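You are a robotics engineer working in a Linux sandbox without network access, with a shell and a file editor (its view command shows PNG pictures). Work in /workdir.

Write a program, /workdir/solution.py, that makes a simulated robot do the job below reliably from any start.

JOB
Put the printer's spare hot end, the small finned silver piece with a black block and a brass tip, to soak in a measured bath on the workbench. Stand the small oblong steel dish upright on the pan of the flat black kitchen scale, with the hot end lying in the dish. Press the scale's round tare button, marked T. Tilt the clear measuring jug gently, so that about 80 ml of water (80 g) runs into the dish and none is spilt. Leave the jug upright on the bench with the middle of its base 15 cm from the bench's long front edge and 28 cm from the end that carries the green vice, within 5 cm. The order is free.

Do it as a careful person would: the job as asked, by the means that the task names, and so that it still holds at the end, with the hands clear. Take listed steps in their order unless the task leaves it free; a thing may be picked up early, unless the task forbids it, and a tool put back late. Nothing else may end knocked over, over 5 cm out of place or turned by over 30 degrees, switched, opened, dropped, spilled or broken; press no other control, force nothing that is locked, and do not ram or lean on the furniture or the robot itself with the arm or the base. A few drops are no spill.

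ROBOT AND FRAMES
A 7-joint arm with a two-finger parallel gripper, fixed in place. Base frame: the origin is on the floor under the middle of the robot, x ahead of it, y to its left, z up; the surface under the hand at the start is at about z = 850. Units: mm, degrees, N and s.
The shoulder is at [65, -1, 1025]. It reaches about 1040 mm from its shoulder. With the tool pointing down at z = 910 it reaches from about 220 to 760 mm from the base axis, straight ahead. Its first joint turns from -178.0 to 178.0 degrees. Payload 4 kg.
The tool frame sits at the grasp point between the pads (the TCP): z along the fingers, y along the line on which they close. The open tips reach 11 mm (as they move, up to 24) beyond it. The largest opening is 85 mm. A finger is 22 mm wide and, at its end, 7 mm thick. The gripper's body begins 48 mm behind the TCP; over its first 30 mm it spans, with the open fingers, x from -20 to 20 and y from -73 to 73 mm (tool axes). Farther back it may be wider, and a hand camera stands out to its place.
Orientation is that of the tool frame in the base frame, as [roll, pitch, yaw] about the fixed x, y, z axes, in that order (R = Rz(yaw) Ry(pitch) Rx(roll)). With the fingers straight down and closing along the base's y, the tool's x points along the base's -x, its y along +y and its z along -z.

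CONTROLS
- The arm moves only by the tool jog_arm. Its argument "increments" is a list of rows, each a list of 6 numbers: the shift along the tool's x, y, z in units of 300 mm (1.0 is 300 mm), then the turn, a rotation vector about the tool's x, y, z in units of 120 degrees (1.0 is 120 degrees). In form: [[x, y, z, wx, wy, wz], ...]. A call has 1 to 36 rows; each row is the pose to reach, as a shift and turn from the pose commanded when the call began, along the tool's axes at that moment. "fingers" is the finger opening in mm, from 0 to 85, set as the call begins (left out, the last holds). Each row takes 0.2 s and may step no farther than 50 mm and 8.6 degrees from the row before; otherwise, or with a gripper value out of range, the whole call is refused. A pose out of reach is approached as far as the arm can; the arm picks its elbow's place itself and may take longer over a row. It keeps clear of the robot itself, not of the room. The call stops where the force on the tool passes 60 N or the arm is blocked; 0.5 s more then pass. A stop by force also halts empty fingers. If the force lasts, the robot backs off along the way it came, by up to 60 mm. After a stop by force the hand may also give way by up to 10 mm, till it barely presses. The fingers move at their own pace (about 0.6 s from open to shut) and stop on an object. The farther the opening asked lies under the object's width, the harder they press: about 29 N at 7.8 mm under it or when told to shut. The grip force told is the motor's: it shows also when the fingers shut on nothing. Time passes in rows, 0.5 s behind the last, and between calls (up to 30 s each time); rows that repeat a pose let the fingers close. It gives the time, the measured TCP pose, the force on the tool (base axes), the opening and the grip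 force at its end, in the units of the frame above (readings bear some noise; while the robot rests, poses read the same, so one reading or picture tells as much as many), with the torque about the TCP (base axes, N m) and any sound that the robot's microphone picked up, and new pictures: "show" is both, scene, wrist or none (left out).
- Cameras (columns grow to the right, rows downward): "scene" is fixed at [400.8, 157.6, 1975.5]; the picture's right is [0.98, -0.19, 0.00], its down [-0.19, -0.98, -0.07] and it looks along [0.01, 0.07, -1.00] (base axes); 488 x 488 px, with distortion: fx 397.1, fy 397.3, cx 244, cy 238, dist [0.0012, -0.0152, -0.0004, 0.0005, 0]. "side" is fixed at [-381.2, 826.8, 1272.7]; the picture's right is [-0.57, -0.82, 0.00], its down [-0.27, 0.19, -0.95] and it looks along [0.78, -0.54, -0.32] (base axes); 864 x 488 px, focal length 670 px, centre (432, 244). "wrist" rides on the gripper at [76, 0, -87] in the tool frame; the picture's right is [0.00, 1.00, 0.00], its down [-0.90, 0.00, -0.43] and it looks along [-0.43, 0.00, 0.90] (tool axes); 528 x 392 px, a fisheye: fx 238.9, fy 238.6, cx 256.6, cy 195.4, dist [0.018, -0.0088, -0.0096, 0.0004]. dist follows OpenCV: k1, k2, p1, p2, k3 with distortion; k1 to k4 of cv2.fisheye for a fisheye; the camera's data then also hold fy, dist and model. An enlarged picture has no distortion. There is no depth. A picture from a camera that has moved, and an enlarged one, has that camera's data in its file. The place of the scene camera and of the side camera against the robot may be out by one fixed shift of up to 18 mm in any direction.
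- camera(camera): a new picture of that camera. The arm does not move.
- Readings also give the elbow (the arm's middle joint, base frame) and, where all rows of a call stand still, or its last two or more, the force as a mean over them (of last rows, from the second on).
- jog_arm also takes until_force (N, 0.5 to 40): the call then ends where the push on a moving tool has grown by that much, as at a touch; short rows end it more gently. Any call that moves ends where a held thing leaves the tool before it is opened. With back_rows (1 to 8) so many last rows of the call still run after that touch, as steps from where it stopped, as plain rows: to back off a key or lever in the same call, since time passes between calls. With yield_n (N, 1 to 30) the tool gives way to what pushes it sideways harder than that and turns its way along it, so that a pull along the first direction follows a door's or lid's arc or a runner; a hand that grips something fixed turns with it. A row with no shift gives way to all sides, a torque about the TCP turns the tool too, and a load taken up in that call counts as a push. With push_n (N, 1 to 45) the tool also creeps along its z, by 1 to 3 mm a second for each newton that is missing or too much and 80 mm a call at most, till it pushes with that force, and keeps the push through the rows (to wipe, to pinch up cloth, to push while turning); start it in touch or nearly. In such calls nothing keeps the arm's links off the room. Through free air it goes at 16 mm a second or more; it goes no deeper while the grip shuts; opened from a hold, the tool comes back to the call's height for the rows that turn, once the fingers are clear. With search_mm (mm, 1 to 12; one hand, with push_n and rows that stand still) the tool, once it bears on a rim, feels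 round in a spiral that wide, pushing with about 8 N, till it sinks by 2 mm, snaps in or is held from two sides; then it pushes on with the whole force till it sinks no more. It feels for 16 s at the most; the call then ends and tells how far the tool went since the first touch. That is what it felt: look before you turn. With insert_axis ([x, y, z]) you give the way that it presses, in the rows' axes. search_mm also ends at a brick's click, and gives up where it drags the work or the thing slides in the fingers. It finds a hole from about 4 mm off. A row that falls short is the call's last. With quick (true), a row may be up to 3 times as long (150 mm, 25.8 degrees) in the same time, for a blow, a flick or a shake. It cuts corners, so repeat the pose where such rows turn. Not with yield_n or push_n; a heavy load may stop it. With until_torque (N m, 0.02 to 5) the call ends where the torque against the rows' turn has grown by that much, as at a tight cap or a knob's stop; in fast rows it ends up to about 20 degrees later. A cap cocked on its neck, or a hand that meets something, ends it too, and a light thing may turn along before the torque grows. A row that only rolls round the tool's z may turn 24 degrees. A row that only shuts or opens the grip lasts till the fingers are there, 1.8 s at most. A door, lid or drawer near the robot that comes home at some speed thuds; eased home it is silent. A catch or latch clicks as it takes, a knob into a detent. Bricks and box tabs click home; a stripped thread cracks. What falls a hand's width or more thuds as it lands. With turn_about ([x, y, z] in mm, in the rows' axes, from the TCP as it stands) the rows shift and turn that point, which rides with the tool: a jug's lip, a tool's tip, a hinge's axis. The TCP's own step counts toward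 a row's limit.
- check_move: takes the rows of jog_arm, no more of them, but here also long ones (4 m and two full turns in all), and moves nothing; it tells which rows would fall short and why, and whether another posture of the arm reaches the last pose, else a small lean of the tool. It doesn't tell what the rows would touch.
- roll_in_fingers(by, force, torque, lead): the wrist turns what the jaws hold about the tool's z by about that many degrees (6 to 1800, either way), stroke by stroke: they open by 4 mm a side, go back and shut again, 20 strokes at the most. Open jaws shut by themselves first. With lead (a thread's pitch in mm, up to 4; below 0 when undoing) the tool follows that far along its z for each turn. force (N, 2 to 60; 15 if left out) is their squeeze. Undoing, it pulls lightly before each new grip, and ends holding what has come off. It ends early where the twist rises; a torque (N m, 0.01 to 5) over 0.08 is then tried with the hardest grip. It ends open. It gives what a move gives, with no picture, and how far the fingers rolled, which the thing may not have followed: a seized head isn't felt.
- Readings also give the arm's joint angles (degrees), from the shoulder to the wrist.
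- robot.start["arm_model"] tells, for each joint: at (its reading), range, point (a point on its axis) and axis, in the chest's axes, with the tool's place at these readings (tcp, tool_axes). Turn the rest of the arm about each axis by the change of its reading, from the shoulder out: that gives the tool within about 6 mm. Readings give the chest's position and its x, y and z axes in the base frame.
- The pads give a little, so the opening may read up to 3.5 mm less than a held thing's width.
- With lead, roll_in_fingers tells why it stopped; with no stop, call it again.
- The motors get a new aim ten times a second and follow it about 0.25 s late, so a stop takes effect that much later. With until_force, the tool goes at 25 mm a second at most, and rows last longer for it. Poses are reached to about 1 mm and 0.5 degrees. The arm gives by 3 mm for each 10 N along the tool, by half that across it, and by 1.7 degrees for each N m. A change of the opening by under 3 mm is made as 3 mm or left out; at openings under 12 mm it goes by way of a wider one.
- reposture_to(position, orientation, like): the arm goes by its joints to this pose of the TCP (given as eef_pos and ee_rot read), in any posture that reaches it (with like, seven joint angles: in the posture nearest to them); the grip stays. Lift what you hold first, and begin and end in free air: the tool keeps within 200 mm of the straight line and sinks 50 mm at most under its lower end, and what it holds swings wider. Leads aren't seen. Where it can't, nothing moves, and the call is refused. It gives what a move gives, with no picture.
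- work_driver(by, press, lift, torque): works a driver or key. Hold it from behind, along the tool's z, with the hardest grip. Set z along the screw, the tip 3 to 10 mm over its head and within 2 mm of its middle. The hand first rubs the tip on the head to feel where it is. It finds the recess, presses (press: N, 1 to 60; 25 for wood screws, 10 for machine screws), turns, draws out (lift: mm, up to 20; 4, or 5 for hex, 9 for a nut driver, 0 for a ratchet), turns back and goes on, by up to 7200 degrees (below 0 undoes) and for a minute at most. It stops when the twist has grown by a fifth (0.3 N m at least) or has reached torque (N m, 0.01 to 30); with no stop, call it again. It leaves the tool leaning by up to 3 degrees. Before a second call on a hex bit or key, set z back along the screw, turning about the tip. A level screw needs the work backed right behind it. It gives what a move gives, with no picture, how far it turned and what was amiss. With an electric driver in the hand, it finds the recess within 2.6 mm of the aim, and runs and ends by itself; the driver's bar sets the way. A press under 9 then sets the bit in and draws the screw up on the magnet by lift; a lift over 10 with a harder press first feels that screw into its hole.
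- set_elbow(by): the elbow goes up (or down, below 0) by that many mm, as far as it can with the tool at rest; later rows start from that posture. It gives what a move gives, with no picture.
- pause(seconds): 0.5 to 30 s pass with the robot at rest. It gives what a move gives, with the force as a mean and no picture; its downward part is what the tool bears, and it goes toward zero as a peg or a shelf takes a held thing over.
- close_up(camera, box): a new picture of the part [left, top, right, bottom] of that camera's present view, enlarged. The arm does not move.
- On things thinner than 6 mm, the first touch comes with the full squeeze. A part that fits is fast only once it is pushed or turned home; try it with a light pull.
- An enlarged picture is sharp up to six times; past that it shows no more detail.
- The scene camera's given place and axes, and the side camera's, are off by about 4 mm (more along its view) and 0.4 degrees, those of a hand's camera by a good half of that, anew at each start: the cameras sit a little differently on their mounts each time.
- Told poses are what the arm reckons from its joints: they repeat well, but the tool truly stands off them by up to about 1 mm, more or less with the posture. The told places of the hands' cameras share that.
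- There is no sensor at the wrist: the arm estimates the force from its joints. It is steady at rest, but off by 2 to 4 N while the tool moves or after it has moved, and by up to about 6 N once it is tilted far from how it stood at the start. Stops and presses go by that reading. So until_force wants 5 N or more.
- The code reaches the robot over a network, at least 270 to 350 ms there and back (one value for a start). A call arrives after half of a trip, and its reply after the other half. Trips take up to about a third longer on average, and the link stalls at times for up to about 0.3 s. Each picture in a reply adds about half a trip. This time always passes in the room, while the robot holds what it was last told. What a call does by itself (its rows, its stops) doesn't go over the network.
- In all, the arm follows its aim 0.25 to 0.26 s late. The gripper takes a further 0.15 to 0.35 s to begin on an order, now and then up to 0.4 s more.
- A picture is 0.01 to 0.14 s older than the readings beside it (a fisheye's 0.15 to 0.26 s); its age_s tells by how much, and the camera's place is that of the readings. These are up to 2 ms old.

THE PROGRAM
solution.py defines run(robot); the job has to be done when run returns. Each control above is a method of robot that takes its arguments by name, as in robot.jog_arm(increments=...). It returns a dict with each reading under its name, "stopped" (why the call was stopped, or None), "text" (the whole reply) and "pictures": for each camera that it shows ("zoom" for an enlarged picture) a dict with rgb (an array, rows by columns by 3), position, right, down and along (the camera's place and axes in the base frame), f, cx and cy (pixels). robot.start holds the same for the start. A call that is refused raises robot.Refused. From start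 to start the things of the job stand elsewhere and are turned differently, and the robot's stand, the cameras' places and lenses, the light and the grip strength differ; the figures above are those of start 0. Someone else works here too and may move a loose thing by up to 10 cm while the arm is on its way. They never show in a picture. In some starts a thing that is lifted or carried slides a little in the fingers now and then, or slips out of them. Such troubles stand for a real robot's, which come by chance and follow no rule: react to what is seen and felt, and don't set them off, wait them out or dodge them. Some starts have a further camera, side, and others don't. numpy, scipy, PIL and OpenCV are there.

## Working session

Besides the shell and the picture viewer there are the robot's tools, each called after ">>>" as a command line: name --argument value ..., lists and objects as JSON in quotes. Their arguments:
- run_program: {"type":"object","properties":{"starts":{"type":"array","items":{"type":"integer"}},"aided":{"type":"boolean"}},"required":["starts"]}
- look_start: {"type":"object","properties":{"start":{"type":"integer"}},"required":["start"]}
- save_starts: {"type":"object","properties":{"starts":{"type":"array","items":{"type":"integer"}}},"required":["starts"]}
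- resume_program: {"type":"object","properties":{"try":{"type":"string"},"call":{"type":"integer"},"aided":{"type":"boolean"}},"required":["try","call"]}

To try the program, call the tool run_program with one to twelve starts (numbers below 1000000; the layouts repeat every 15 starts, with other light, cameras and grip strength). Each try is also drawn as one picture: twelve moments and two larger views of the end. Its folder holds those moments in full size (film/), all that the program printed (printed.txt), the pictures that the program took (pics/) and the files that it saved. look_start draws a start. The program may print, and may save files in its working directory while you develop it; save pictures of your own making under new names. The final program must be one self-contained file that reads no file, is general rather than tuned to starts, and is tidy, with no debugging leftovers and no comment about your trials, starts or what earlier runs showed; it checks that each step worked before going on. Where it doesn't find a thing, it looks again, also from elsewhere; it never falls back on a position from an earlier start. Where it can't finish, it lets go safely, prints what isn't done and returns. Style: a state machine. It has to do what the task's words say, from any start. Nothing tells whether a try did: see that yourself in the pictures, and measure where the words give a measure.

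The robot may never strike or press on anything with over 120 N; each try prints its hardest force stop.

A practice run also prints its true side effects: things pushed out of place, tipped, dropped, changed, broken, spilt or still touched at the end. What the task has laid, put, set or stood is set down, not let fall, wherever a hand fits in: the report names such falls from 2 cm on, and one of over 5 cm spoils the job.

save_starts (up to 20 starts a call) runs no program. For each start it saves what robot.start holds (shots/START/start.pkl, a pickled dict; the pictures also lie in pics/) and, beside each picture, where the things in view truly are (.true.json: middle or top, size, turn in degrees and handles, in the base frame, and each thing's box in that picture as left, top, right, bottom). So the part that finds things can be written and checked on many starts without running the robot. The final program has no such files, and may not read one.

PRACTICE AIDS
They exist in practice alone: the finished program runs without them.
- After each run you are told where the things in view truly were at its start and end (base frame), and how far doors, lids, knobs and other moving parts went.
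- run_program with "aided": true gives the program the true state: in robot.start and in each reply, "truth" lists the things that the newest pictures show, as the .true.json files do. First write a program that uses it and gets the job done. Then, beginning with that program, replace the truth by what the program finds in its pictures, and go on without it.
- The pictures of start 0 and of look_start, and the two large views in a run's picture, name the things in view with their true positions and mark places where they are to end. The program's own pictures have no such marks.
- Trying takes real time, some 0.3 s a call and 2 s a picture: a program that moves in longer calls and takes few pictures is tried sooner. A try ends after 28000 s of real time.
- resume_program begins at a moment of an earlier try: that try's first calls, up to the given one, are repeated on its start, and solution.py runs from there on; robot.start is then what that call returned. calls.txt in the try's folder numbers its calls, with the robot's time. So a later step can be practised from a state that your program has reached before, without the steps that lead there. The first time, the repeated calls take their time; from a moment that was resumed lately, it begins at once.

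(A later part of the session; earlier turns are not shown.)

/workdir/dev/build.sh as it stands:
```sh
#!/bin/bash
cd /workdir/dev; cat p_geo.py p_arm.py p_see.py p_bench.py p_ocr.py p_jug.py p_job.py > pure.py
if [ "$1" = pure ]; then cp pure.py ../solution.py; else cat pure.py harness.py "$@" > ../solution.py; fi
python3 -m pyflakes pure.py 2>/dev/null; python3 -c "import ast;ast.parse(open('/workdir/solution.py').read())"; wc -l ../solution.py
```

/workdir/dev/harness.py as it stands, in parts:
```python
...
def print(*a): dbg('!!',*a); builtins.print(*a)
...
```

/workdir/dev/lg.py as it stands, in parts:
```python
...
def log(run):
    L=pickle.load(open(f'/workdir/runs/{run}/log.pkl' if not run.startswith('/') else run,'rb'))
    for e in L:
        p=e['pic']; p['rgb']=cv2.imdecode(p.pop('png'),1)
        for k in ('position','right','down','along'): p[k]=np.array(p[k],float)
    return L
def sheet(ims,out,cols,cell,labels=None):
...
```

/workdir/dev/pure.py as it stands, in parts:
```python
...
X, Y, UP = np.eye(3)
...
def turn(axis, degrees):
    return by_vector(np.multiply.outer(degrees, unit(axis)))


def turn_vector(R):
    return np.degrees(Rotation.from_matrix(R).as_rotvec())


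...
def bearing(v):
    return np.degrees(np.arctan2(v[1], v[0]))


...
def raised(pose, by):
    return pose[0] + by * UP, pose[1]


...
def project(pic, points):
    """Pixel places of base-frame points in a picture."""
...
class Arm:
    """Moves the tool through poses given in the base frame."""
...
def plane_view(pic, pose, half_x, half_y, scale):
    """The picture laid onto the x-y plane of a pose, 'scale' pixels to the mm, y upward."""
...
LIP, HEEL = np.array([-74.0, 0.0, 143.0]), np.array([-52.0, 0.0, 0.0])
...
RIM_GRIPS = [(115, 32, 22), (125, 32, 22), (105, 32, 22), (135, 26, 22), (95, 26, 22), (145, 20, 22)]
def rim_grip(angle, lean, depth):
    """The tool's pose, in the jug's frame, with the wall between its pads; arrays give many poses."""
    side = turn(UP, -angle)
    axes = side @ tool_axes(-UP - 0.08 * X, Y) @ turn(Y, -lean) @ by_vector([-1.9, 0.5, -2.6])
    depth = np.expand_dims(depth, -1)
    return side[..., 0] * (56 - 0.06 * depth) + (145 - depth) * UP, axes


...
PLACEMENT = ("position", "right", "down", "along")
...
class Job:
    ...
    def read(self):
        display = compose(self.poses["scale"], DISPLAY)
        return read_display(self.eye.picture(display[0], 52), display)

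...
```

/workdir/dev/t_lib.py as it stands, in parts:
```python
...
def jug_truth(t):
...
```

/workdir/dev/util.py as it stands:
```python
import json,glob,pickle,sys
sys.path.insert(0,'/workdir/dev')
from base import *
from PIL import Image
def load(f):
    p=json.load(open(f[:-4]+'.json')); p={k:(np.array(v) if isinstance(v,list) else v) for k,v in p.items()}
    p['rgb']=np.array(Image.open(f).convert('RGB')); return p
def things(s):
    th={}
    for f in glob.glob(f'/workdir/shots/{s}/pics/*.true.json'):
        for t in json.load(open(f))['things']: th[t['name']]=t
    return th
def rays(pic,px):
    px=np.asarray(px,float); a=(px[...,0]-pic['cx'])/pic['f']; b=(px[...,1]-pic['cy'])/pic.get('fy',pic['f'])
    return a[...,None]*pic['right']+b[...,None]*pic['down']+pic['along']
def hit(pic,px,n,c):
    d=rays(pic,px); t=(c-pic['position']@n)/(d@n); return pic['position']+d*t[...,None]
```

View /workdir/dev/m0.png

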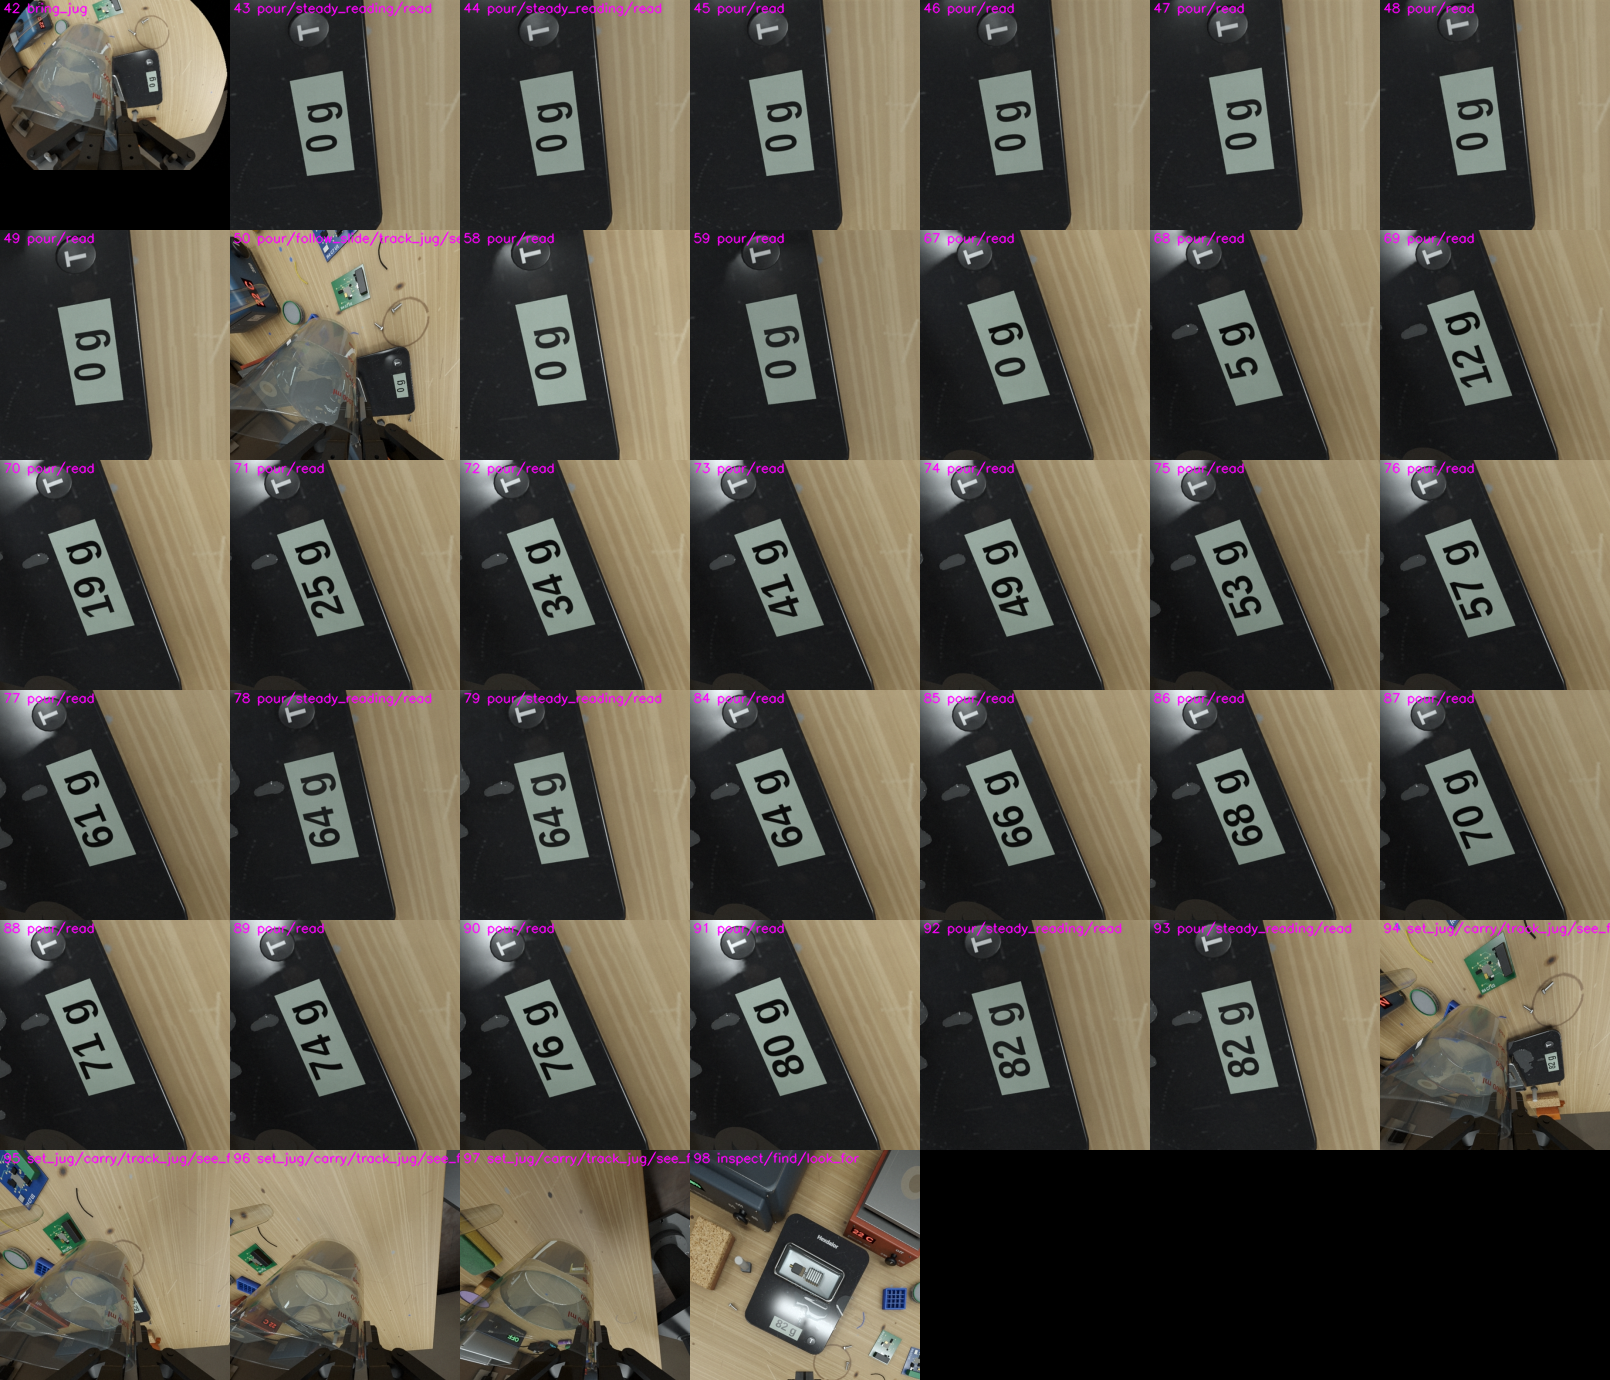

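View /workdir/runs/035_start53/film.png

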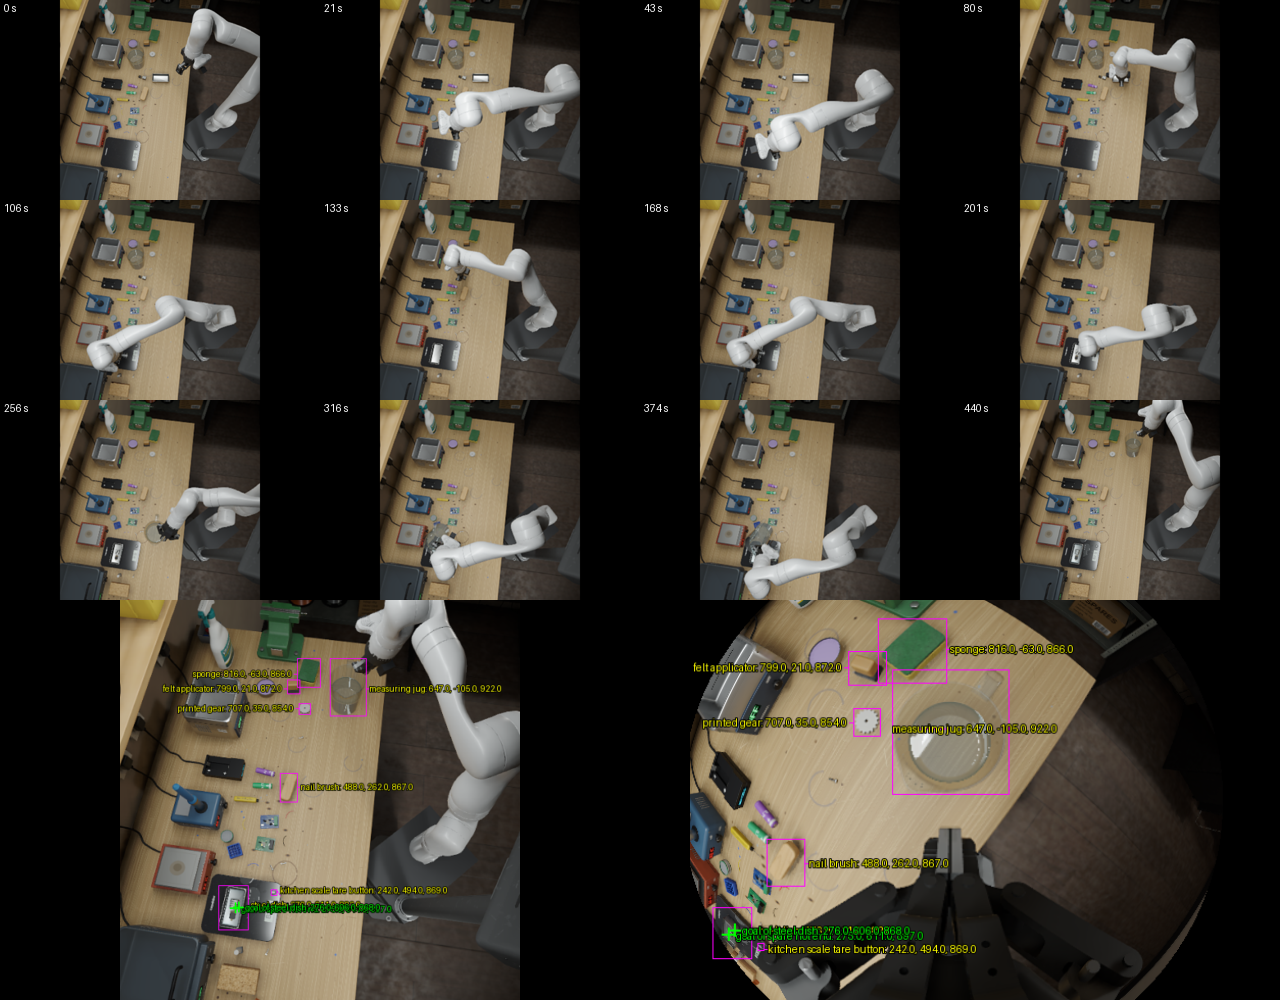

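```bash
cd /workdir/dev; sed -n '1,/== fetch_jug/p' ../runs/035_start53/out.txt | cut -c1-170; grep -n -E "32[4-9]\.|33[0-2]\." ../runs/035_start53/calls.txt; sed -n '/def jug_truth/,$p' t_lib.py; grep -h "dish front" ../runs/035*/out.txt ../runs/029*/out.txt; cat e23.py | head -40
```

```text
== survey t=0 cpu=1 [ 374.7   38.8 1155.3] gap 85.1 q [114. -27.  70.  88.  26. 101. 139.]
== inspect t=26 cpu=3 [  17.6  491.7 1155.2] gap 0.0 q [ 65.  15. -41.  75.  13.  75.  -9.]
    guesses ('jug', [[718.9, 157.7], [-283.3, 768.7], [846.2, 257.3], [5.100000000000023, 486.5]])
    #10 look_for locate jug 0.70 [708.5 165.3 850. ] -46 off 13 err [-1.9 -2.3] -0
    guesses ('scale', [[263.1, 588.5], [432.20000000000005, 97.3], [837.2, 272.3]])
    #11 look_for locate scale 0.87 [261.9 589.7 850. ] -45 off 2 err [ 0.8 -3.8] 0
    guesses ('dish', [[509.20000000000005, 104.3], [232.89999999999998, 512.7], [198.7, 755.7], [180.7, 548.7]])
    #12 look_for locate dish 0.85 [508.2 105.3 850. ] -128 off 1 err [ 3.5 -3.4] 0
    guesses ('hot end', [[595.1, 200.5], [828.2, 201.3], [476.20000000000005, 83.3], [764.9, 281.7]])
    #13 look_for locate hot end 0.82 [597.1 199.8 850. ] 31 off 2 err [-3.4 -1.5] -4
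== fetch_dish t=64 cpu=19 [ 540.2  180.3 1140.6] gap 0.0 q [13. 12. -9. 79.  3. 68. -2.]
    choose_grip room 89[  0. -29.  33.][   0.    0. -100.]
    #14 has_moved locate dish 0.74 [510.2 102.3 850. ] -127 off 4 err [4.6 0.1] 1
    pinch gap 2.9
    #15 fetch_dish locate dish 0.61 [510.2 104.3 850. ] -126 off 2 err [ 3.8 -0.6] 1
== set_dish t=86 cpu=20 [487.3 119.6 927.5] gap 2.9 q [  6.  26. -13.  97.   6.  58.  32.]
    lower early 0.7 gap 2.9
== inspect t=106 cpu=20 [260.5 589.2 958. ] gap 22.0 q [ 59.  51. -34.  49.  26.  85.  51.]
    #16 look_for locate scale 0.93 [261.9 589.7 850. ] -45 off 0 err [ 0.8 -3.8] 0
    #17 look_for locate dish 0.96 [275.8 608.8 868. ] -45 off 6 err [ 2.1 -3.8] 0
    #18 look_for locate hot end 0.91 [597.1 199.8 850. ] 32 off 0 err [-3.4 -1.5] -3
== fetch_hot_end t=122 cpu=24 [ 542.8  180.  1140.3] gap 0.0 q [15. 12. -7. 79.  2. 67. -1.]
    choose_grip room 11[-16.    4.6  32.6][  0.  -19.1 -98.2]
    #19 has_moved locate hot end 0.92 [597.8 203.3 850. ] 33 off 4 err [-0.8  0.9] -2
    pinch gap 22.0
    #20 fetch_hot_end locate hot end 0.73 [596.6 206.7 850. ] 24 off 4 err [-1.6  1.9] -9
== lay_hot_end t=145 cpu=27 [581.5 198.5 925.9] gap 22.0 q [23. 39. -7. 75. 17. 67. -2.]
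    #21 has_moved locate dish 0.85 [278.8 608.8 868. ] -46 off 3 err [ 4.3 -1.7] -1
    lower early -0.8 gap 22.0
    #22 has_moved locate dish 0.78 [278.8 609.8 868. ] -45 off 1 err [ 3.6 -1. ] 0
== inspect t=171 cpu=29 [284.  603.2 960.3] gap 26.8 q [ 59.  55. -36.  41.  29.  89.  54.]
    #23 look_for locate scale 0.93 [261.9 589.7 850. ] -45 off 0 err [ 0.8 -3.8] 0
    #24 look_for locate dish 0.97 [274.8 607.8 868. ] -46 off 4 err [ 1.5 -3.1] 0
    #25 look_for locate hot end 1.00 [267.9 611.7 872. ] 136 off 8 err [-0.8  3.8] 0
== tare t=185 cpu=33 [ 246.7  524.7 1137.5] gap 0.0 q [71. 14.  1. 80. -0. 59.  1.]
== inspect t=202 cpu=33 [240.  489.5 932.6] gap 0.0 q [ 73.  34.   6.  81.  -4.  65. -22.]
    #26 look_for locate scale 0.93 [261.9 589.7 850. ] -45 off 0 err [ 0.8 -3.8] 0
    #27 look_for locate dish 0.97 [274.8 607.8 868. ] -46 off 0 err [ 1.5 -3.1] 0
    #28 look_for locate hot end 1.01 [267.9 611.  872. ] 135 off 8 err [-1.3  4.3] -1
    read #29 None tilt None t 215.4 gap 0.0
    read #30 0 tilt None t 217.5 gap 0.0
    read #31 0 tilt None t 217.5 gap 0.0
== fetch_jug t=218 cpu=36 [ 253.8  456.7 1144.3] gap 0.0 q [ 54.  12.  -1.  81. -21.  71.  22.]
170:170 324.6 s jog_arm
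171:171 325.0 s close_up
172:172 326.7 s jog_arm
173:173 327.0 s close_up
174:174 328.7 s jog_arm
175:175 329.1 s close_up
176:176 330.6 s jog_arm
177:177 331.0 s close_up
178:178 332.4 s jog_arm
179:179 332.8 s close_up
def jug_truth(t):
    c=np.array(t['centre']); h=np.array(t['handles'][0])
    best=None
    for s in (-5,5):
        def res(x):
            Q=turn(UP,x[2])@turn([0,1,0],x[1])@turn([1,0,0],x[0]); ext=np.abs(Q[2])@t['size']/2
            return np.r_[c+Q@[80,0,8]-h,np.degrees(np.arccos(min(1,Q[2,2])))-t['tilt'],x[2]-t['yaw'],2*ext-np.diff(t['foot_top_z'])]
        r=least_squares(res,[s,-t['tilt']*.9,t['yaw']])
        if best is None or r.cost<best.cost: best=r
    x=best.x; Q=turn(UP,x[2])@turn([0,1,0],x[1])@turn([1,0,0],x[0]); return c+Q@[-13.5,0,-72.5],Q,x
    #42 dish front 0.65 [-1.8  6.8  0. ] -2.0
    #42 dish front 0.80 [ 0.  -1.7  0. ] 0.0
    #47 dish front 0.73 [1.7 3.4 0. ] -2.0
    #42 dish front 0.86 [ 0.  -6.8  0. ] 0.0
    #42 dish front 0.77 [ 6.8 -5.1  0. ] 0.0
    #82 dish front 0.84 [-3.9 -9.5  0. ] 0.0
    #41 dish front 0.69 [5.2 5.  0. ] -2.0
    #42 dish front 0.69 [1.7 1.7 0. ] -2.0
    #42 dish front 0.72 [-1.7  5.1  0. ] -2.0
    #78 dish front 0.75 [15.2 -2.2  0. ] 0.0
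    #57 dish front 0.71 [ 4.2 -0.8  0. ] -2.0
    #48 dish front 0.75 [ 3.4 -3.3  0. ] 0.0
    #56 dish front 0.70 [0. 0. 0.] -2.0
    #56 dish front 0.74 [5.9 4.3 0. ] 0.0

def run(robot):
    a=Arm(robot); builtins.print(a.p,a.joints)
    def pose(b,d):
        out=turn(UP,b)[:,0]; cam=at_height(SHOULDER+d*out,BENCH_Z+410); return view_pose(cam,at_height(cam-57*out,BENCH_Z),out)
    def chk(p,R):
        r=robot.check_move(increments=[np.r_[a.R.T@(p-a.p)/300,turn_vector(a.R.T@R)/120].tolist()]); builtins.print(p,r['text'][:400])
    chk(*pose(111,430))
    a.unfold(*pose(70,540)); builtins.print(a.p,a.joints)
    for b,d in ((111,430),(95,540),(111,540),(125,540)): chk(*pose(b,d))
    for b in (95,111):
        builtins.print(a.follow(a.path(*pose(b,540),45,8,400)),a.p,a.joints,a.reply['time'])
```

```bash
cd /workdir/dev; cat > e24.py <<'E'

def run(robot):
    a=Arm(robot); out=[]
    for cam in ('wrist','scene','side'):
        try: r=robot.camera(camera=cam)
        except robot.Refused: continue
        builtins.print(cam,[t for t in r.get('truth',[]) if t['name'] in('measuring jug','steel dish')])
        out.append((cam,r['pictures'],r.get('truth'),a.p,a.R,a.gap))
    r=robot.close_up(camera='wrist',box=[150,60,350,260]); out.append(('z',r['pictures'],r.get('truth'),a.p,a.R,a.gap))
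    pickle.dump(out,open('shots.pkl','wb'))
E
./build.sh e24.py
```

```text
1301 ../solution.py
```

>>> resume_program --try "035_start53" --call 178 --aided true

```text
start 53: the program ran to its end; ended at 335 s after 4 calls; force stops 0; side effects: water jug tipped; water jug is still touched; picture: runs/036_start53/film.png
truly, at the start (base frame, mm): spare hot end middle [599.0, 203.0, 861.0], turned 35.0 degrees; steel dish middle [513.0, 106.0, 864.0], turned -128.0 degrees; kitchen scale tare button middle [242.0, 494.0, 869.0], slid to -0.0 (shut 0.0, open 2.0); measuring jug middle [721.0, 156.0, 922.0], turned -45.0 degrees; workbench top [438.0, 311.0, 850.0], turned -135.0 degrees; kitchen scale pan top [276.0, 606.0, 868.0], turned -45.0 degrees; nail brush middle [488.0, 262.0, 867.0], turned -53.0 degrees; small bolt middle [620.0, 116.0, 854.0], turned 65.0 degrees; purple battery cell middle [584.0, 291.0, 859.0], turned -142.0 degrees; green battery cell middle [549.0, 327.0, 859.0], turned -130.0 degrees; printed gear middle [707.0, 35.0, 854.0], turned -135.0 degrees
truly, at the end (base frame, mm): spare hot end middle [270.0, 615.0, 883.0], turned 136.0 degrees; steel dish middle [276.0, 611.0, 882.0], turned -46.0 degrees; kitchen scale tare button middle [242.0, 494.0, 869.0], slid to -0.0 (shut 0.0, open 2.0); measuring jug middle [338.0, 524.0, 977.0], turned -48.0 degrees; workbench top [438.0, 311.0, 850.0], turned -135.0 degrees; kitchen scale middle [264.0, 593.0, 859.0], turned -45.0 degrees; small bolt middle [308.0, 457.0, 854.0], turned -5.0 degrees; small bolt middle [297.0, 419.0, 854.0], turned -115.0 degrees; paste dabber middle [167.0, 667.0, 875.0], turned -115.0 degrees; hot plate dial middle [423.0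, 588.0, 880.0], turned to 0.0 degrees (shut 0.0, open 220.0); half printed block middle [421.0, 520.0, 858.0], turned -108.0 degrees; small bolt middle [116.0, 605.0, 854.0], turned -60.0 degrees; green circuit board middle [382.0, 431.0, 858.0], turned -135.0 degrees; dryer dial middle [194.0, 732.0, 892.0], turned to 0.0 degrees (shut 0.0, open 270.0); black wire end middle [353.0, 375.0, 851.0], turned -35.0 degrees; solder paste tin middle [475.0, 515.0, 858.0], turned -45.0 degrees
truly, parts that move: kitchen scale tare button slides from 0 (shut) to 2 (open) mm: -0 at the start, -0 to 1.5 on the way, -0 at the end; bath dial turns from 0 (shut) to 120 (open) degrees: 0 at the start, 0 to 0 on the way, 0 at the end; soldering dial turns from 0 (shut) to 220 (open) degrees: 0 at the start, 0 to 0 on the way, 0 at the end; hot plate dial turns from 0 (shut) to 220 (open) degrees: 0 at the start, 0 to 0 on the way, 0 at the end; dryer dial turns from 0 (shut) to 270 (open) degrees: 0 at the start, 0 to 0 on the way, 0 at the end
wrist [{'name': 'steel dish', 'centre': [276.0, 611.0, 882.0], 'size': [115.0, 60.0, 28.0], 'yaw': -46.0, 'tilt': 0, 'foot_top_z': [868.0, 896.0]}, {'name': 'measuring jug', 'centre': [338.0, 524.0, 977.0], 'size': [173.0, 120.0, 145.0], 'yaw': -48.0, 'tilt': 41, 'foot_top_z': [864.0, 1090.0], 'handles': [[375.0, 482.0, 1035.0]]}]
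scene [{'name': 'steel dish', 'centre': [276.0, 611.0, 882.0], 'size': [115.0, 60.0, 28.0], 'yaw': -46.0, 'tilt': 0, 'foot_top_z': [868.0, 896.0]}, {'name': 'measuring jug', 'centre': [338.0, 524.0, 977.0], 'size': [173.0, 120.0, 145.0], 'yaw': -48.0, 'tilt': 40, 'foot_top_z': [864.0, 1090.0], 'handles': [[375.0, 482.0, 1035.0]]}]
side [{'name': 'steel dish', 'centre': [276.0, 611.0, 882.0], 'size': [115.0, 60.0, 28.0], 'yaw': -46.0, 'tilt': 0, 'foot_top_z': [868.0, 896.0]}, {'name': 'measuring jug', 'centre': [338.0, 524.0, 977.0], 'size': [173.0, 120.0, 145.0], 'yaw': -48.0, 'tilt': 40, 'foot_top_z': [864.0, 1090.0], 'handles': [[375.0, 482.0, 1035.0]]}]
```

```bash
cd /workdir/dev; ls ../runs/036_start53 ../runs/036_start53/pics; cat > t24.py <<'E'
from lg import *
from scipy.optimize import least_squares
exec(open('pure.py').read()); src=open('t_lib.py').read(); exec(src[src.index('def jug_truth'):])
np.set_printoptions(precision=1,suppress=True,linewidth=170)
S=pickle.load(open('../runs/036_start53/shots.pkl','rb')); ims=[]
for cam,pics,tr,p,R,gap in S:
    pic=list(pics.values())[0]; pic=dict(pic,**{k:np.array(pic[k],float) for k in PLACEMENT}); tr={t['name']:t for t in tr}
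    t=tr.get('measuring jug'); d=tr.get('steel dish')
    if t and d:
        o,Q,x=jug_truth(t); h,G=Q.T@(p-o),Q.T@R; D=(np.array(d['centre'])-14*UP,turn(UP,d['yaw']))
        f=least_squares(lambda c:np.r_[rim_grip(*c)[0]-h,2*turn_vector(G.T@rim_grip(*c)[1])],RIM_GRIPS[0])
        print(cam,'rpy',x,'rim',f.x,f.fun,'lip',D[1].T@(o+Q@LIP-D[0]),'up in jug',Q[2]*100,'low dir',bearing(-Q[2]),'axis',D[1].T@Q[:,2]*100)
    if cam in('scene','side'):
        c=project(pic,[290,590,930]).astype(int); h=50 if cam=='scene' else 110
        ims.append(pic['rgb'][max(c[1]-h,0):c[1]+h,max(c[0]-h,0):c[0]+h])
    else: ims.append(pic['rgb'])
sheet(ims,'m0.png',2,700)
E
python3 t24.py
```

```text
../runs/036_start53:
calls.txt
film
film.png
out.txt
pics
printed.txt
shots.pkl
solution.py

../runs/036_start53/pics:
212_wrist.json
212_wrist.png
213_scene.json
213_scene.png
214_side.json
214_side.png
215_zoom.json
215_zoom.png
wrist rpy [  2.2 -40.5 -48.1] rim [120.4  24.8  18.3] [-2.9 -1.7 -0.2  7.4  0.5 -4.2] lip [ -6.7 -14.3 105.7] up in jug [65.   2.9 76. ] low dir -177.4440218191083 axis [-65.   -1.4  76. ]
scene rpy [  2.3 -40.2 -48.1] rim [120.4  24.4  18.4] [-2.7 -1.7 -0.2  7.4  0.5 -4. ] lip [ -6.7 -14.5 106.3] up in jug [64.5  3.1 76.3] low dir -177.27363806491363 axis [-64.6  -1.6  76.3]
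side rpy [  2.3 -40.2 -48.1] rim [120.4  24.4  18.4] [-2.7 -1.7 -0.2  7.4  0.5 -4. ] lip [ -6.7 -14.5 106.3] up in jug [64.5  3.1 76.3] low dir -177.27363806491363 axis [-64.6  -1.6  76.3]
z rpy [  2.3 -40.2 -48.1] rim [120.4  24.4  18.4] [-2.7 -1.7 -0.2  7.4  0.5 -4. ] lip [ -6.7 -14.5 106.3] up in jug [64.5  3.1 76.3] low dir -177.27363806491363 axis [-64.6  -1.6  76.3]
```

View /workdir/dev/m0.png

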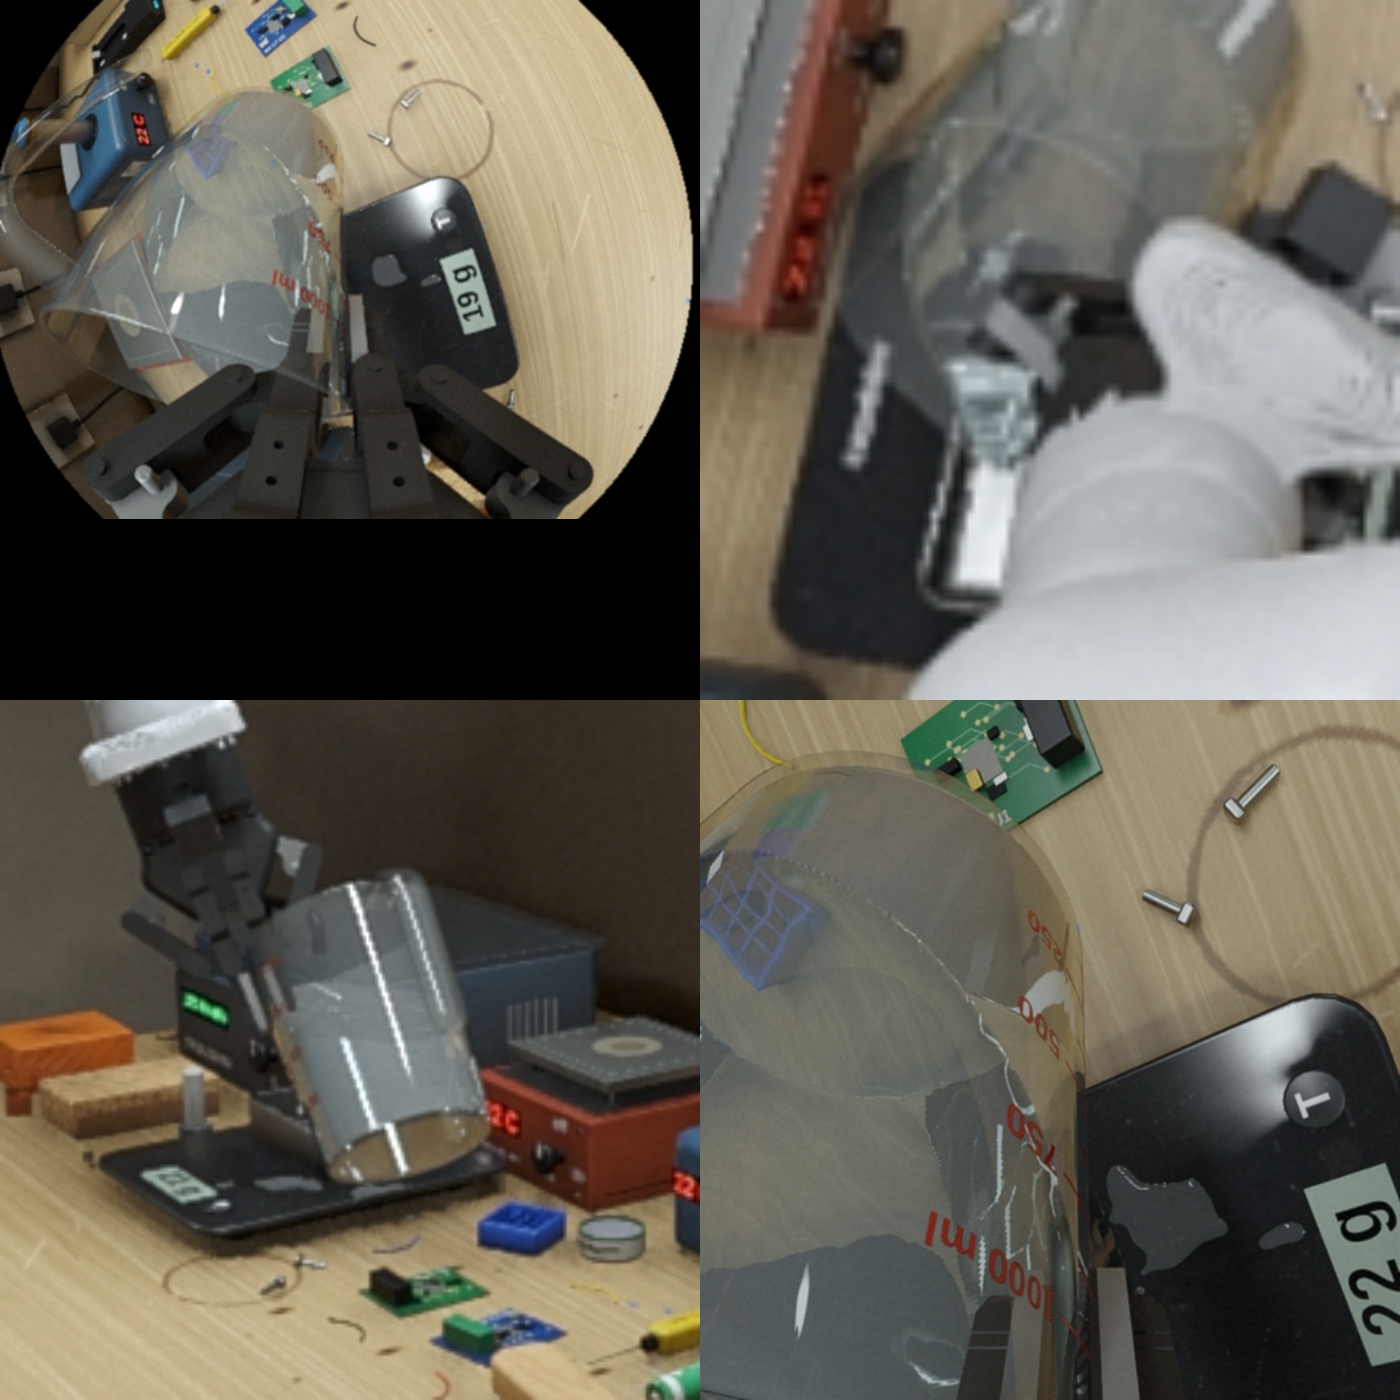

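```bash
cd /workdir/dev; cat > t25.py <<'E'
from lg import *
import glob
exec(open('pure.py').read())
ims=[];lab=[]
for d in sorted(sum([glob.glob('/workdir/runs/'+a+'*') for a in sys.argv[1:]],[])):
    r=d.split('/')[-1]
    try: L=log(r)
    except Exception: continue
    k=[i for i,e in enumerate(L) if 'set_jug' in e['tag']]
    if not k: continue
    e=[e for e in L[k[-1]:] if e['tag'].endswith('look_for')]
    if not e: continue
    e=e[0]; s=e['poses']['scale']; ims.append(plane_view(e['pic'],raised(s,18),110,125,1.8)); lab.append(r)
sheet(ims,'m0.png',5,390,lab)
E
python3 t25.py 035 029
```

```text
(no output)
```

View /workdir/dev/m0.png

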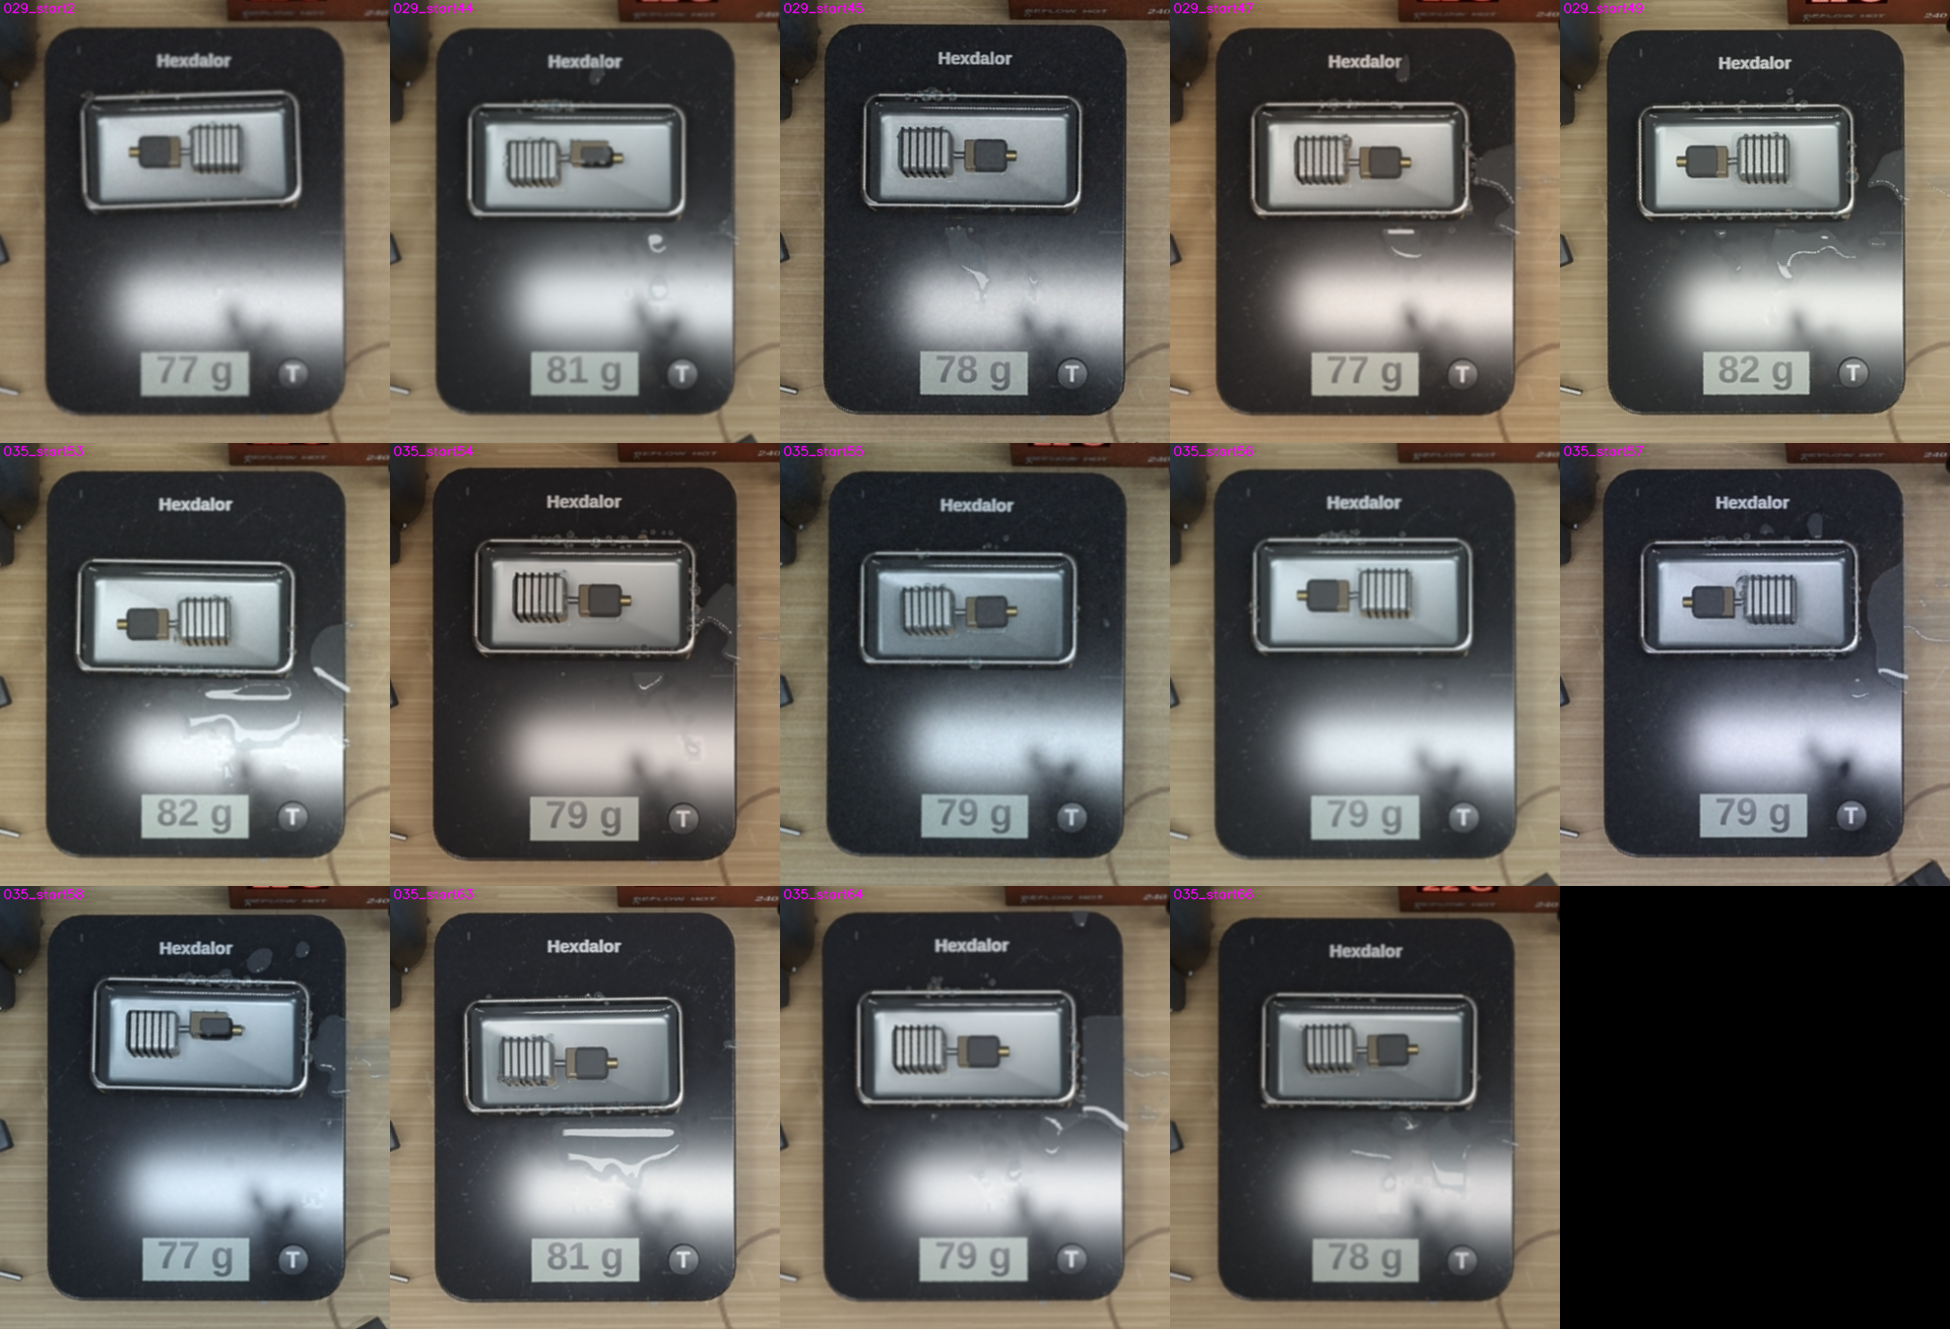

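```bash
cd /workdir/dev; ls ../runs | tr '\n' ' '; grep -l -i spil ../runs/*/printed.txt | head; grep -n -A12 "def pouring_pose" /tmp/p_jug_v2.py; python3 summ.py 027 025 024 2>/dev/null | grep -v '!!' | sed 's/|.*| onset/ onset/' | cut -c1-110; python3 t25.py 027 025
```

```text
002_start4 003_start15 003_start2 003_start5 003_start6 003_start8 003_start9 004_start5 005_start5 006_start10 007_start10 008_start10 009_start11 010_start5 011_start5 012_start11 013_start11 014_start0 014_start3 015_start5 016_start5 017_start5 018_start0 018_start1 018_start12 018_start14 018_start2 018_start4 018_start7 018_start8 019_start0 019_start11 019_start12 019_start2 019_start21 019_start22 019_start24 019_start25 019_start28 019_start33 019_start4 019_start8 020_start0 020_start8 021_start0 021_start1 021_start2 021_start20 021_start22 021_start25 021_start28 021_start3 022_start20 022_start25 023_start20 024_start20 025_start20 026_start20 027_start2 027_start22 027_start25 027_start31 027_start34 027_start36 027_start39 027_start41 027_start42 027_start44 028_start45 028_start47 028_start49 028_start53 029_start2 029_start44 029_start45 029_start47 029_start49 029_start53 030_start53 031_start53 032_start53 033_start34 034_start39 035_start53 035_start54 035_start55 035_start56 035_start57 035_start58 035_start63 035_start64 035_start65 035_start66 036_start53 44:def pouring_pose(dish, tilt, swing):
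45-    """The tilted jug with its lip low over the dish and its handle swung towards the display's side."""
46-    axes = turn(UP, -swing) @ turn(Y, -tilt)
47-    height = 12 + (axes @ (LIP + 52 * X))[2] + np.interp(tilt, [14, 35, 65, 90], [42, 0, 0, 45])
48-    return compose(dish, ([4, 0, height] - axes @ LIP, axes))
024_start20   onset ['44.2'] max 48.4 None 0 g 79 early []
025_start20 S.dD.TjB  onset ['44.2'] max 50.2 None 0 g 117 early ['7.5']
027_start2 S.dD!.dD.hH!.hH.T.j!.j!.j!.j!.j!.j!.j!.j!.X  onset [] max 0 None 0 g 0 early ['0.7', '0.4']
027_start22 S.dD.hjJ.hH.T.jBPPJ.c  onset ['46.0'] max 49.3 None 2 g 78 early ['8.9', '3.8', '-0.5', '4.2']
027_start25 S.dD!.d!.dD.hjJ.hH.T.jB!J.jB!J.jBPPJ.c  onset ['53.0'] max 57.3 None 4 g 80 early ['0.4', '0.7', '
027_start31 S.dD.hjJ.hH!.hH.T.jBPPJ.c  onset ['48.0'] max 50.8 None 1 g 80 early ['8.6', '2.1', '1.0', '5.8']
027_start34 S.dD!.dD.hjJ.hH!.!.!.!.!.!.!.!.!.!.!.!.!.X  onset [] max 0 None 0 g - early ['0.9', '1.8']
027_start36 S.dD!.dD!.dD.hjJ.hH.T.jBPPJ.c  onset ['39.0'] max 42.0 None 1 g 78 early ['-0.5', '2.2', '-0.4', '
027_start39 S.dD.h!.hH!.!.!.!.!.!.!.!.!.!.!.!.!.X  onset [] max 0 None 0 g - early ['7.2']
027_start41 S.dD.hH.T.jBPJ.c  onset ['47.0'] max 50.4 None 1 g 79 early ['0.9', '-0.5', '3.8']
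027_start42 S.dD.h!.hH.T.jBPPJ.c  onset ['44.0'] max 47.3 None 2 g 80 early ['0.1', '-1.7', '1.3']
027_start44 S.dD!.dD.hHHH.T.jB!.j!.j!.j!.j!.j!.j!.j!.X  onset [] max 0 None 0 g 0 early ['0.5', '-0.2']
```

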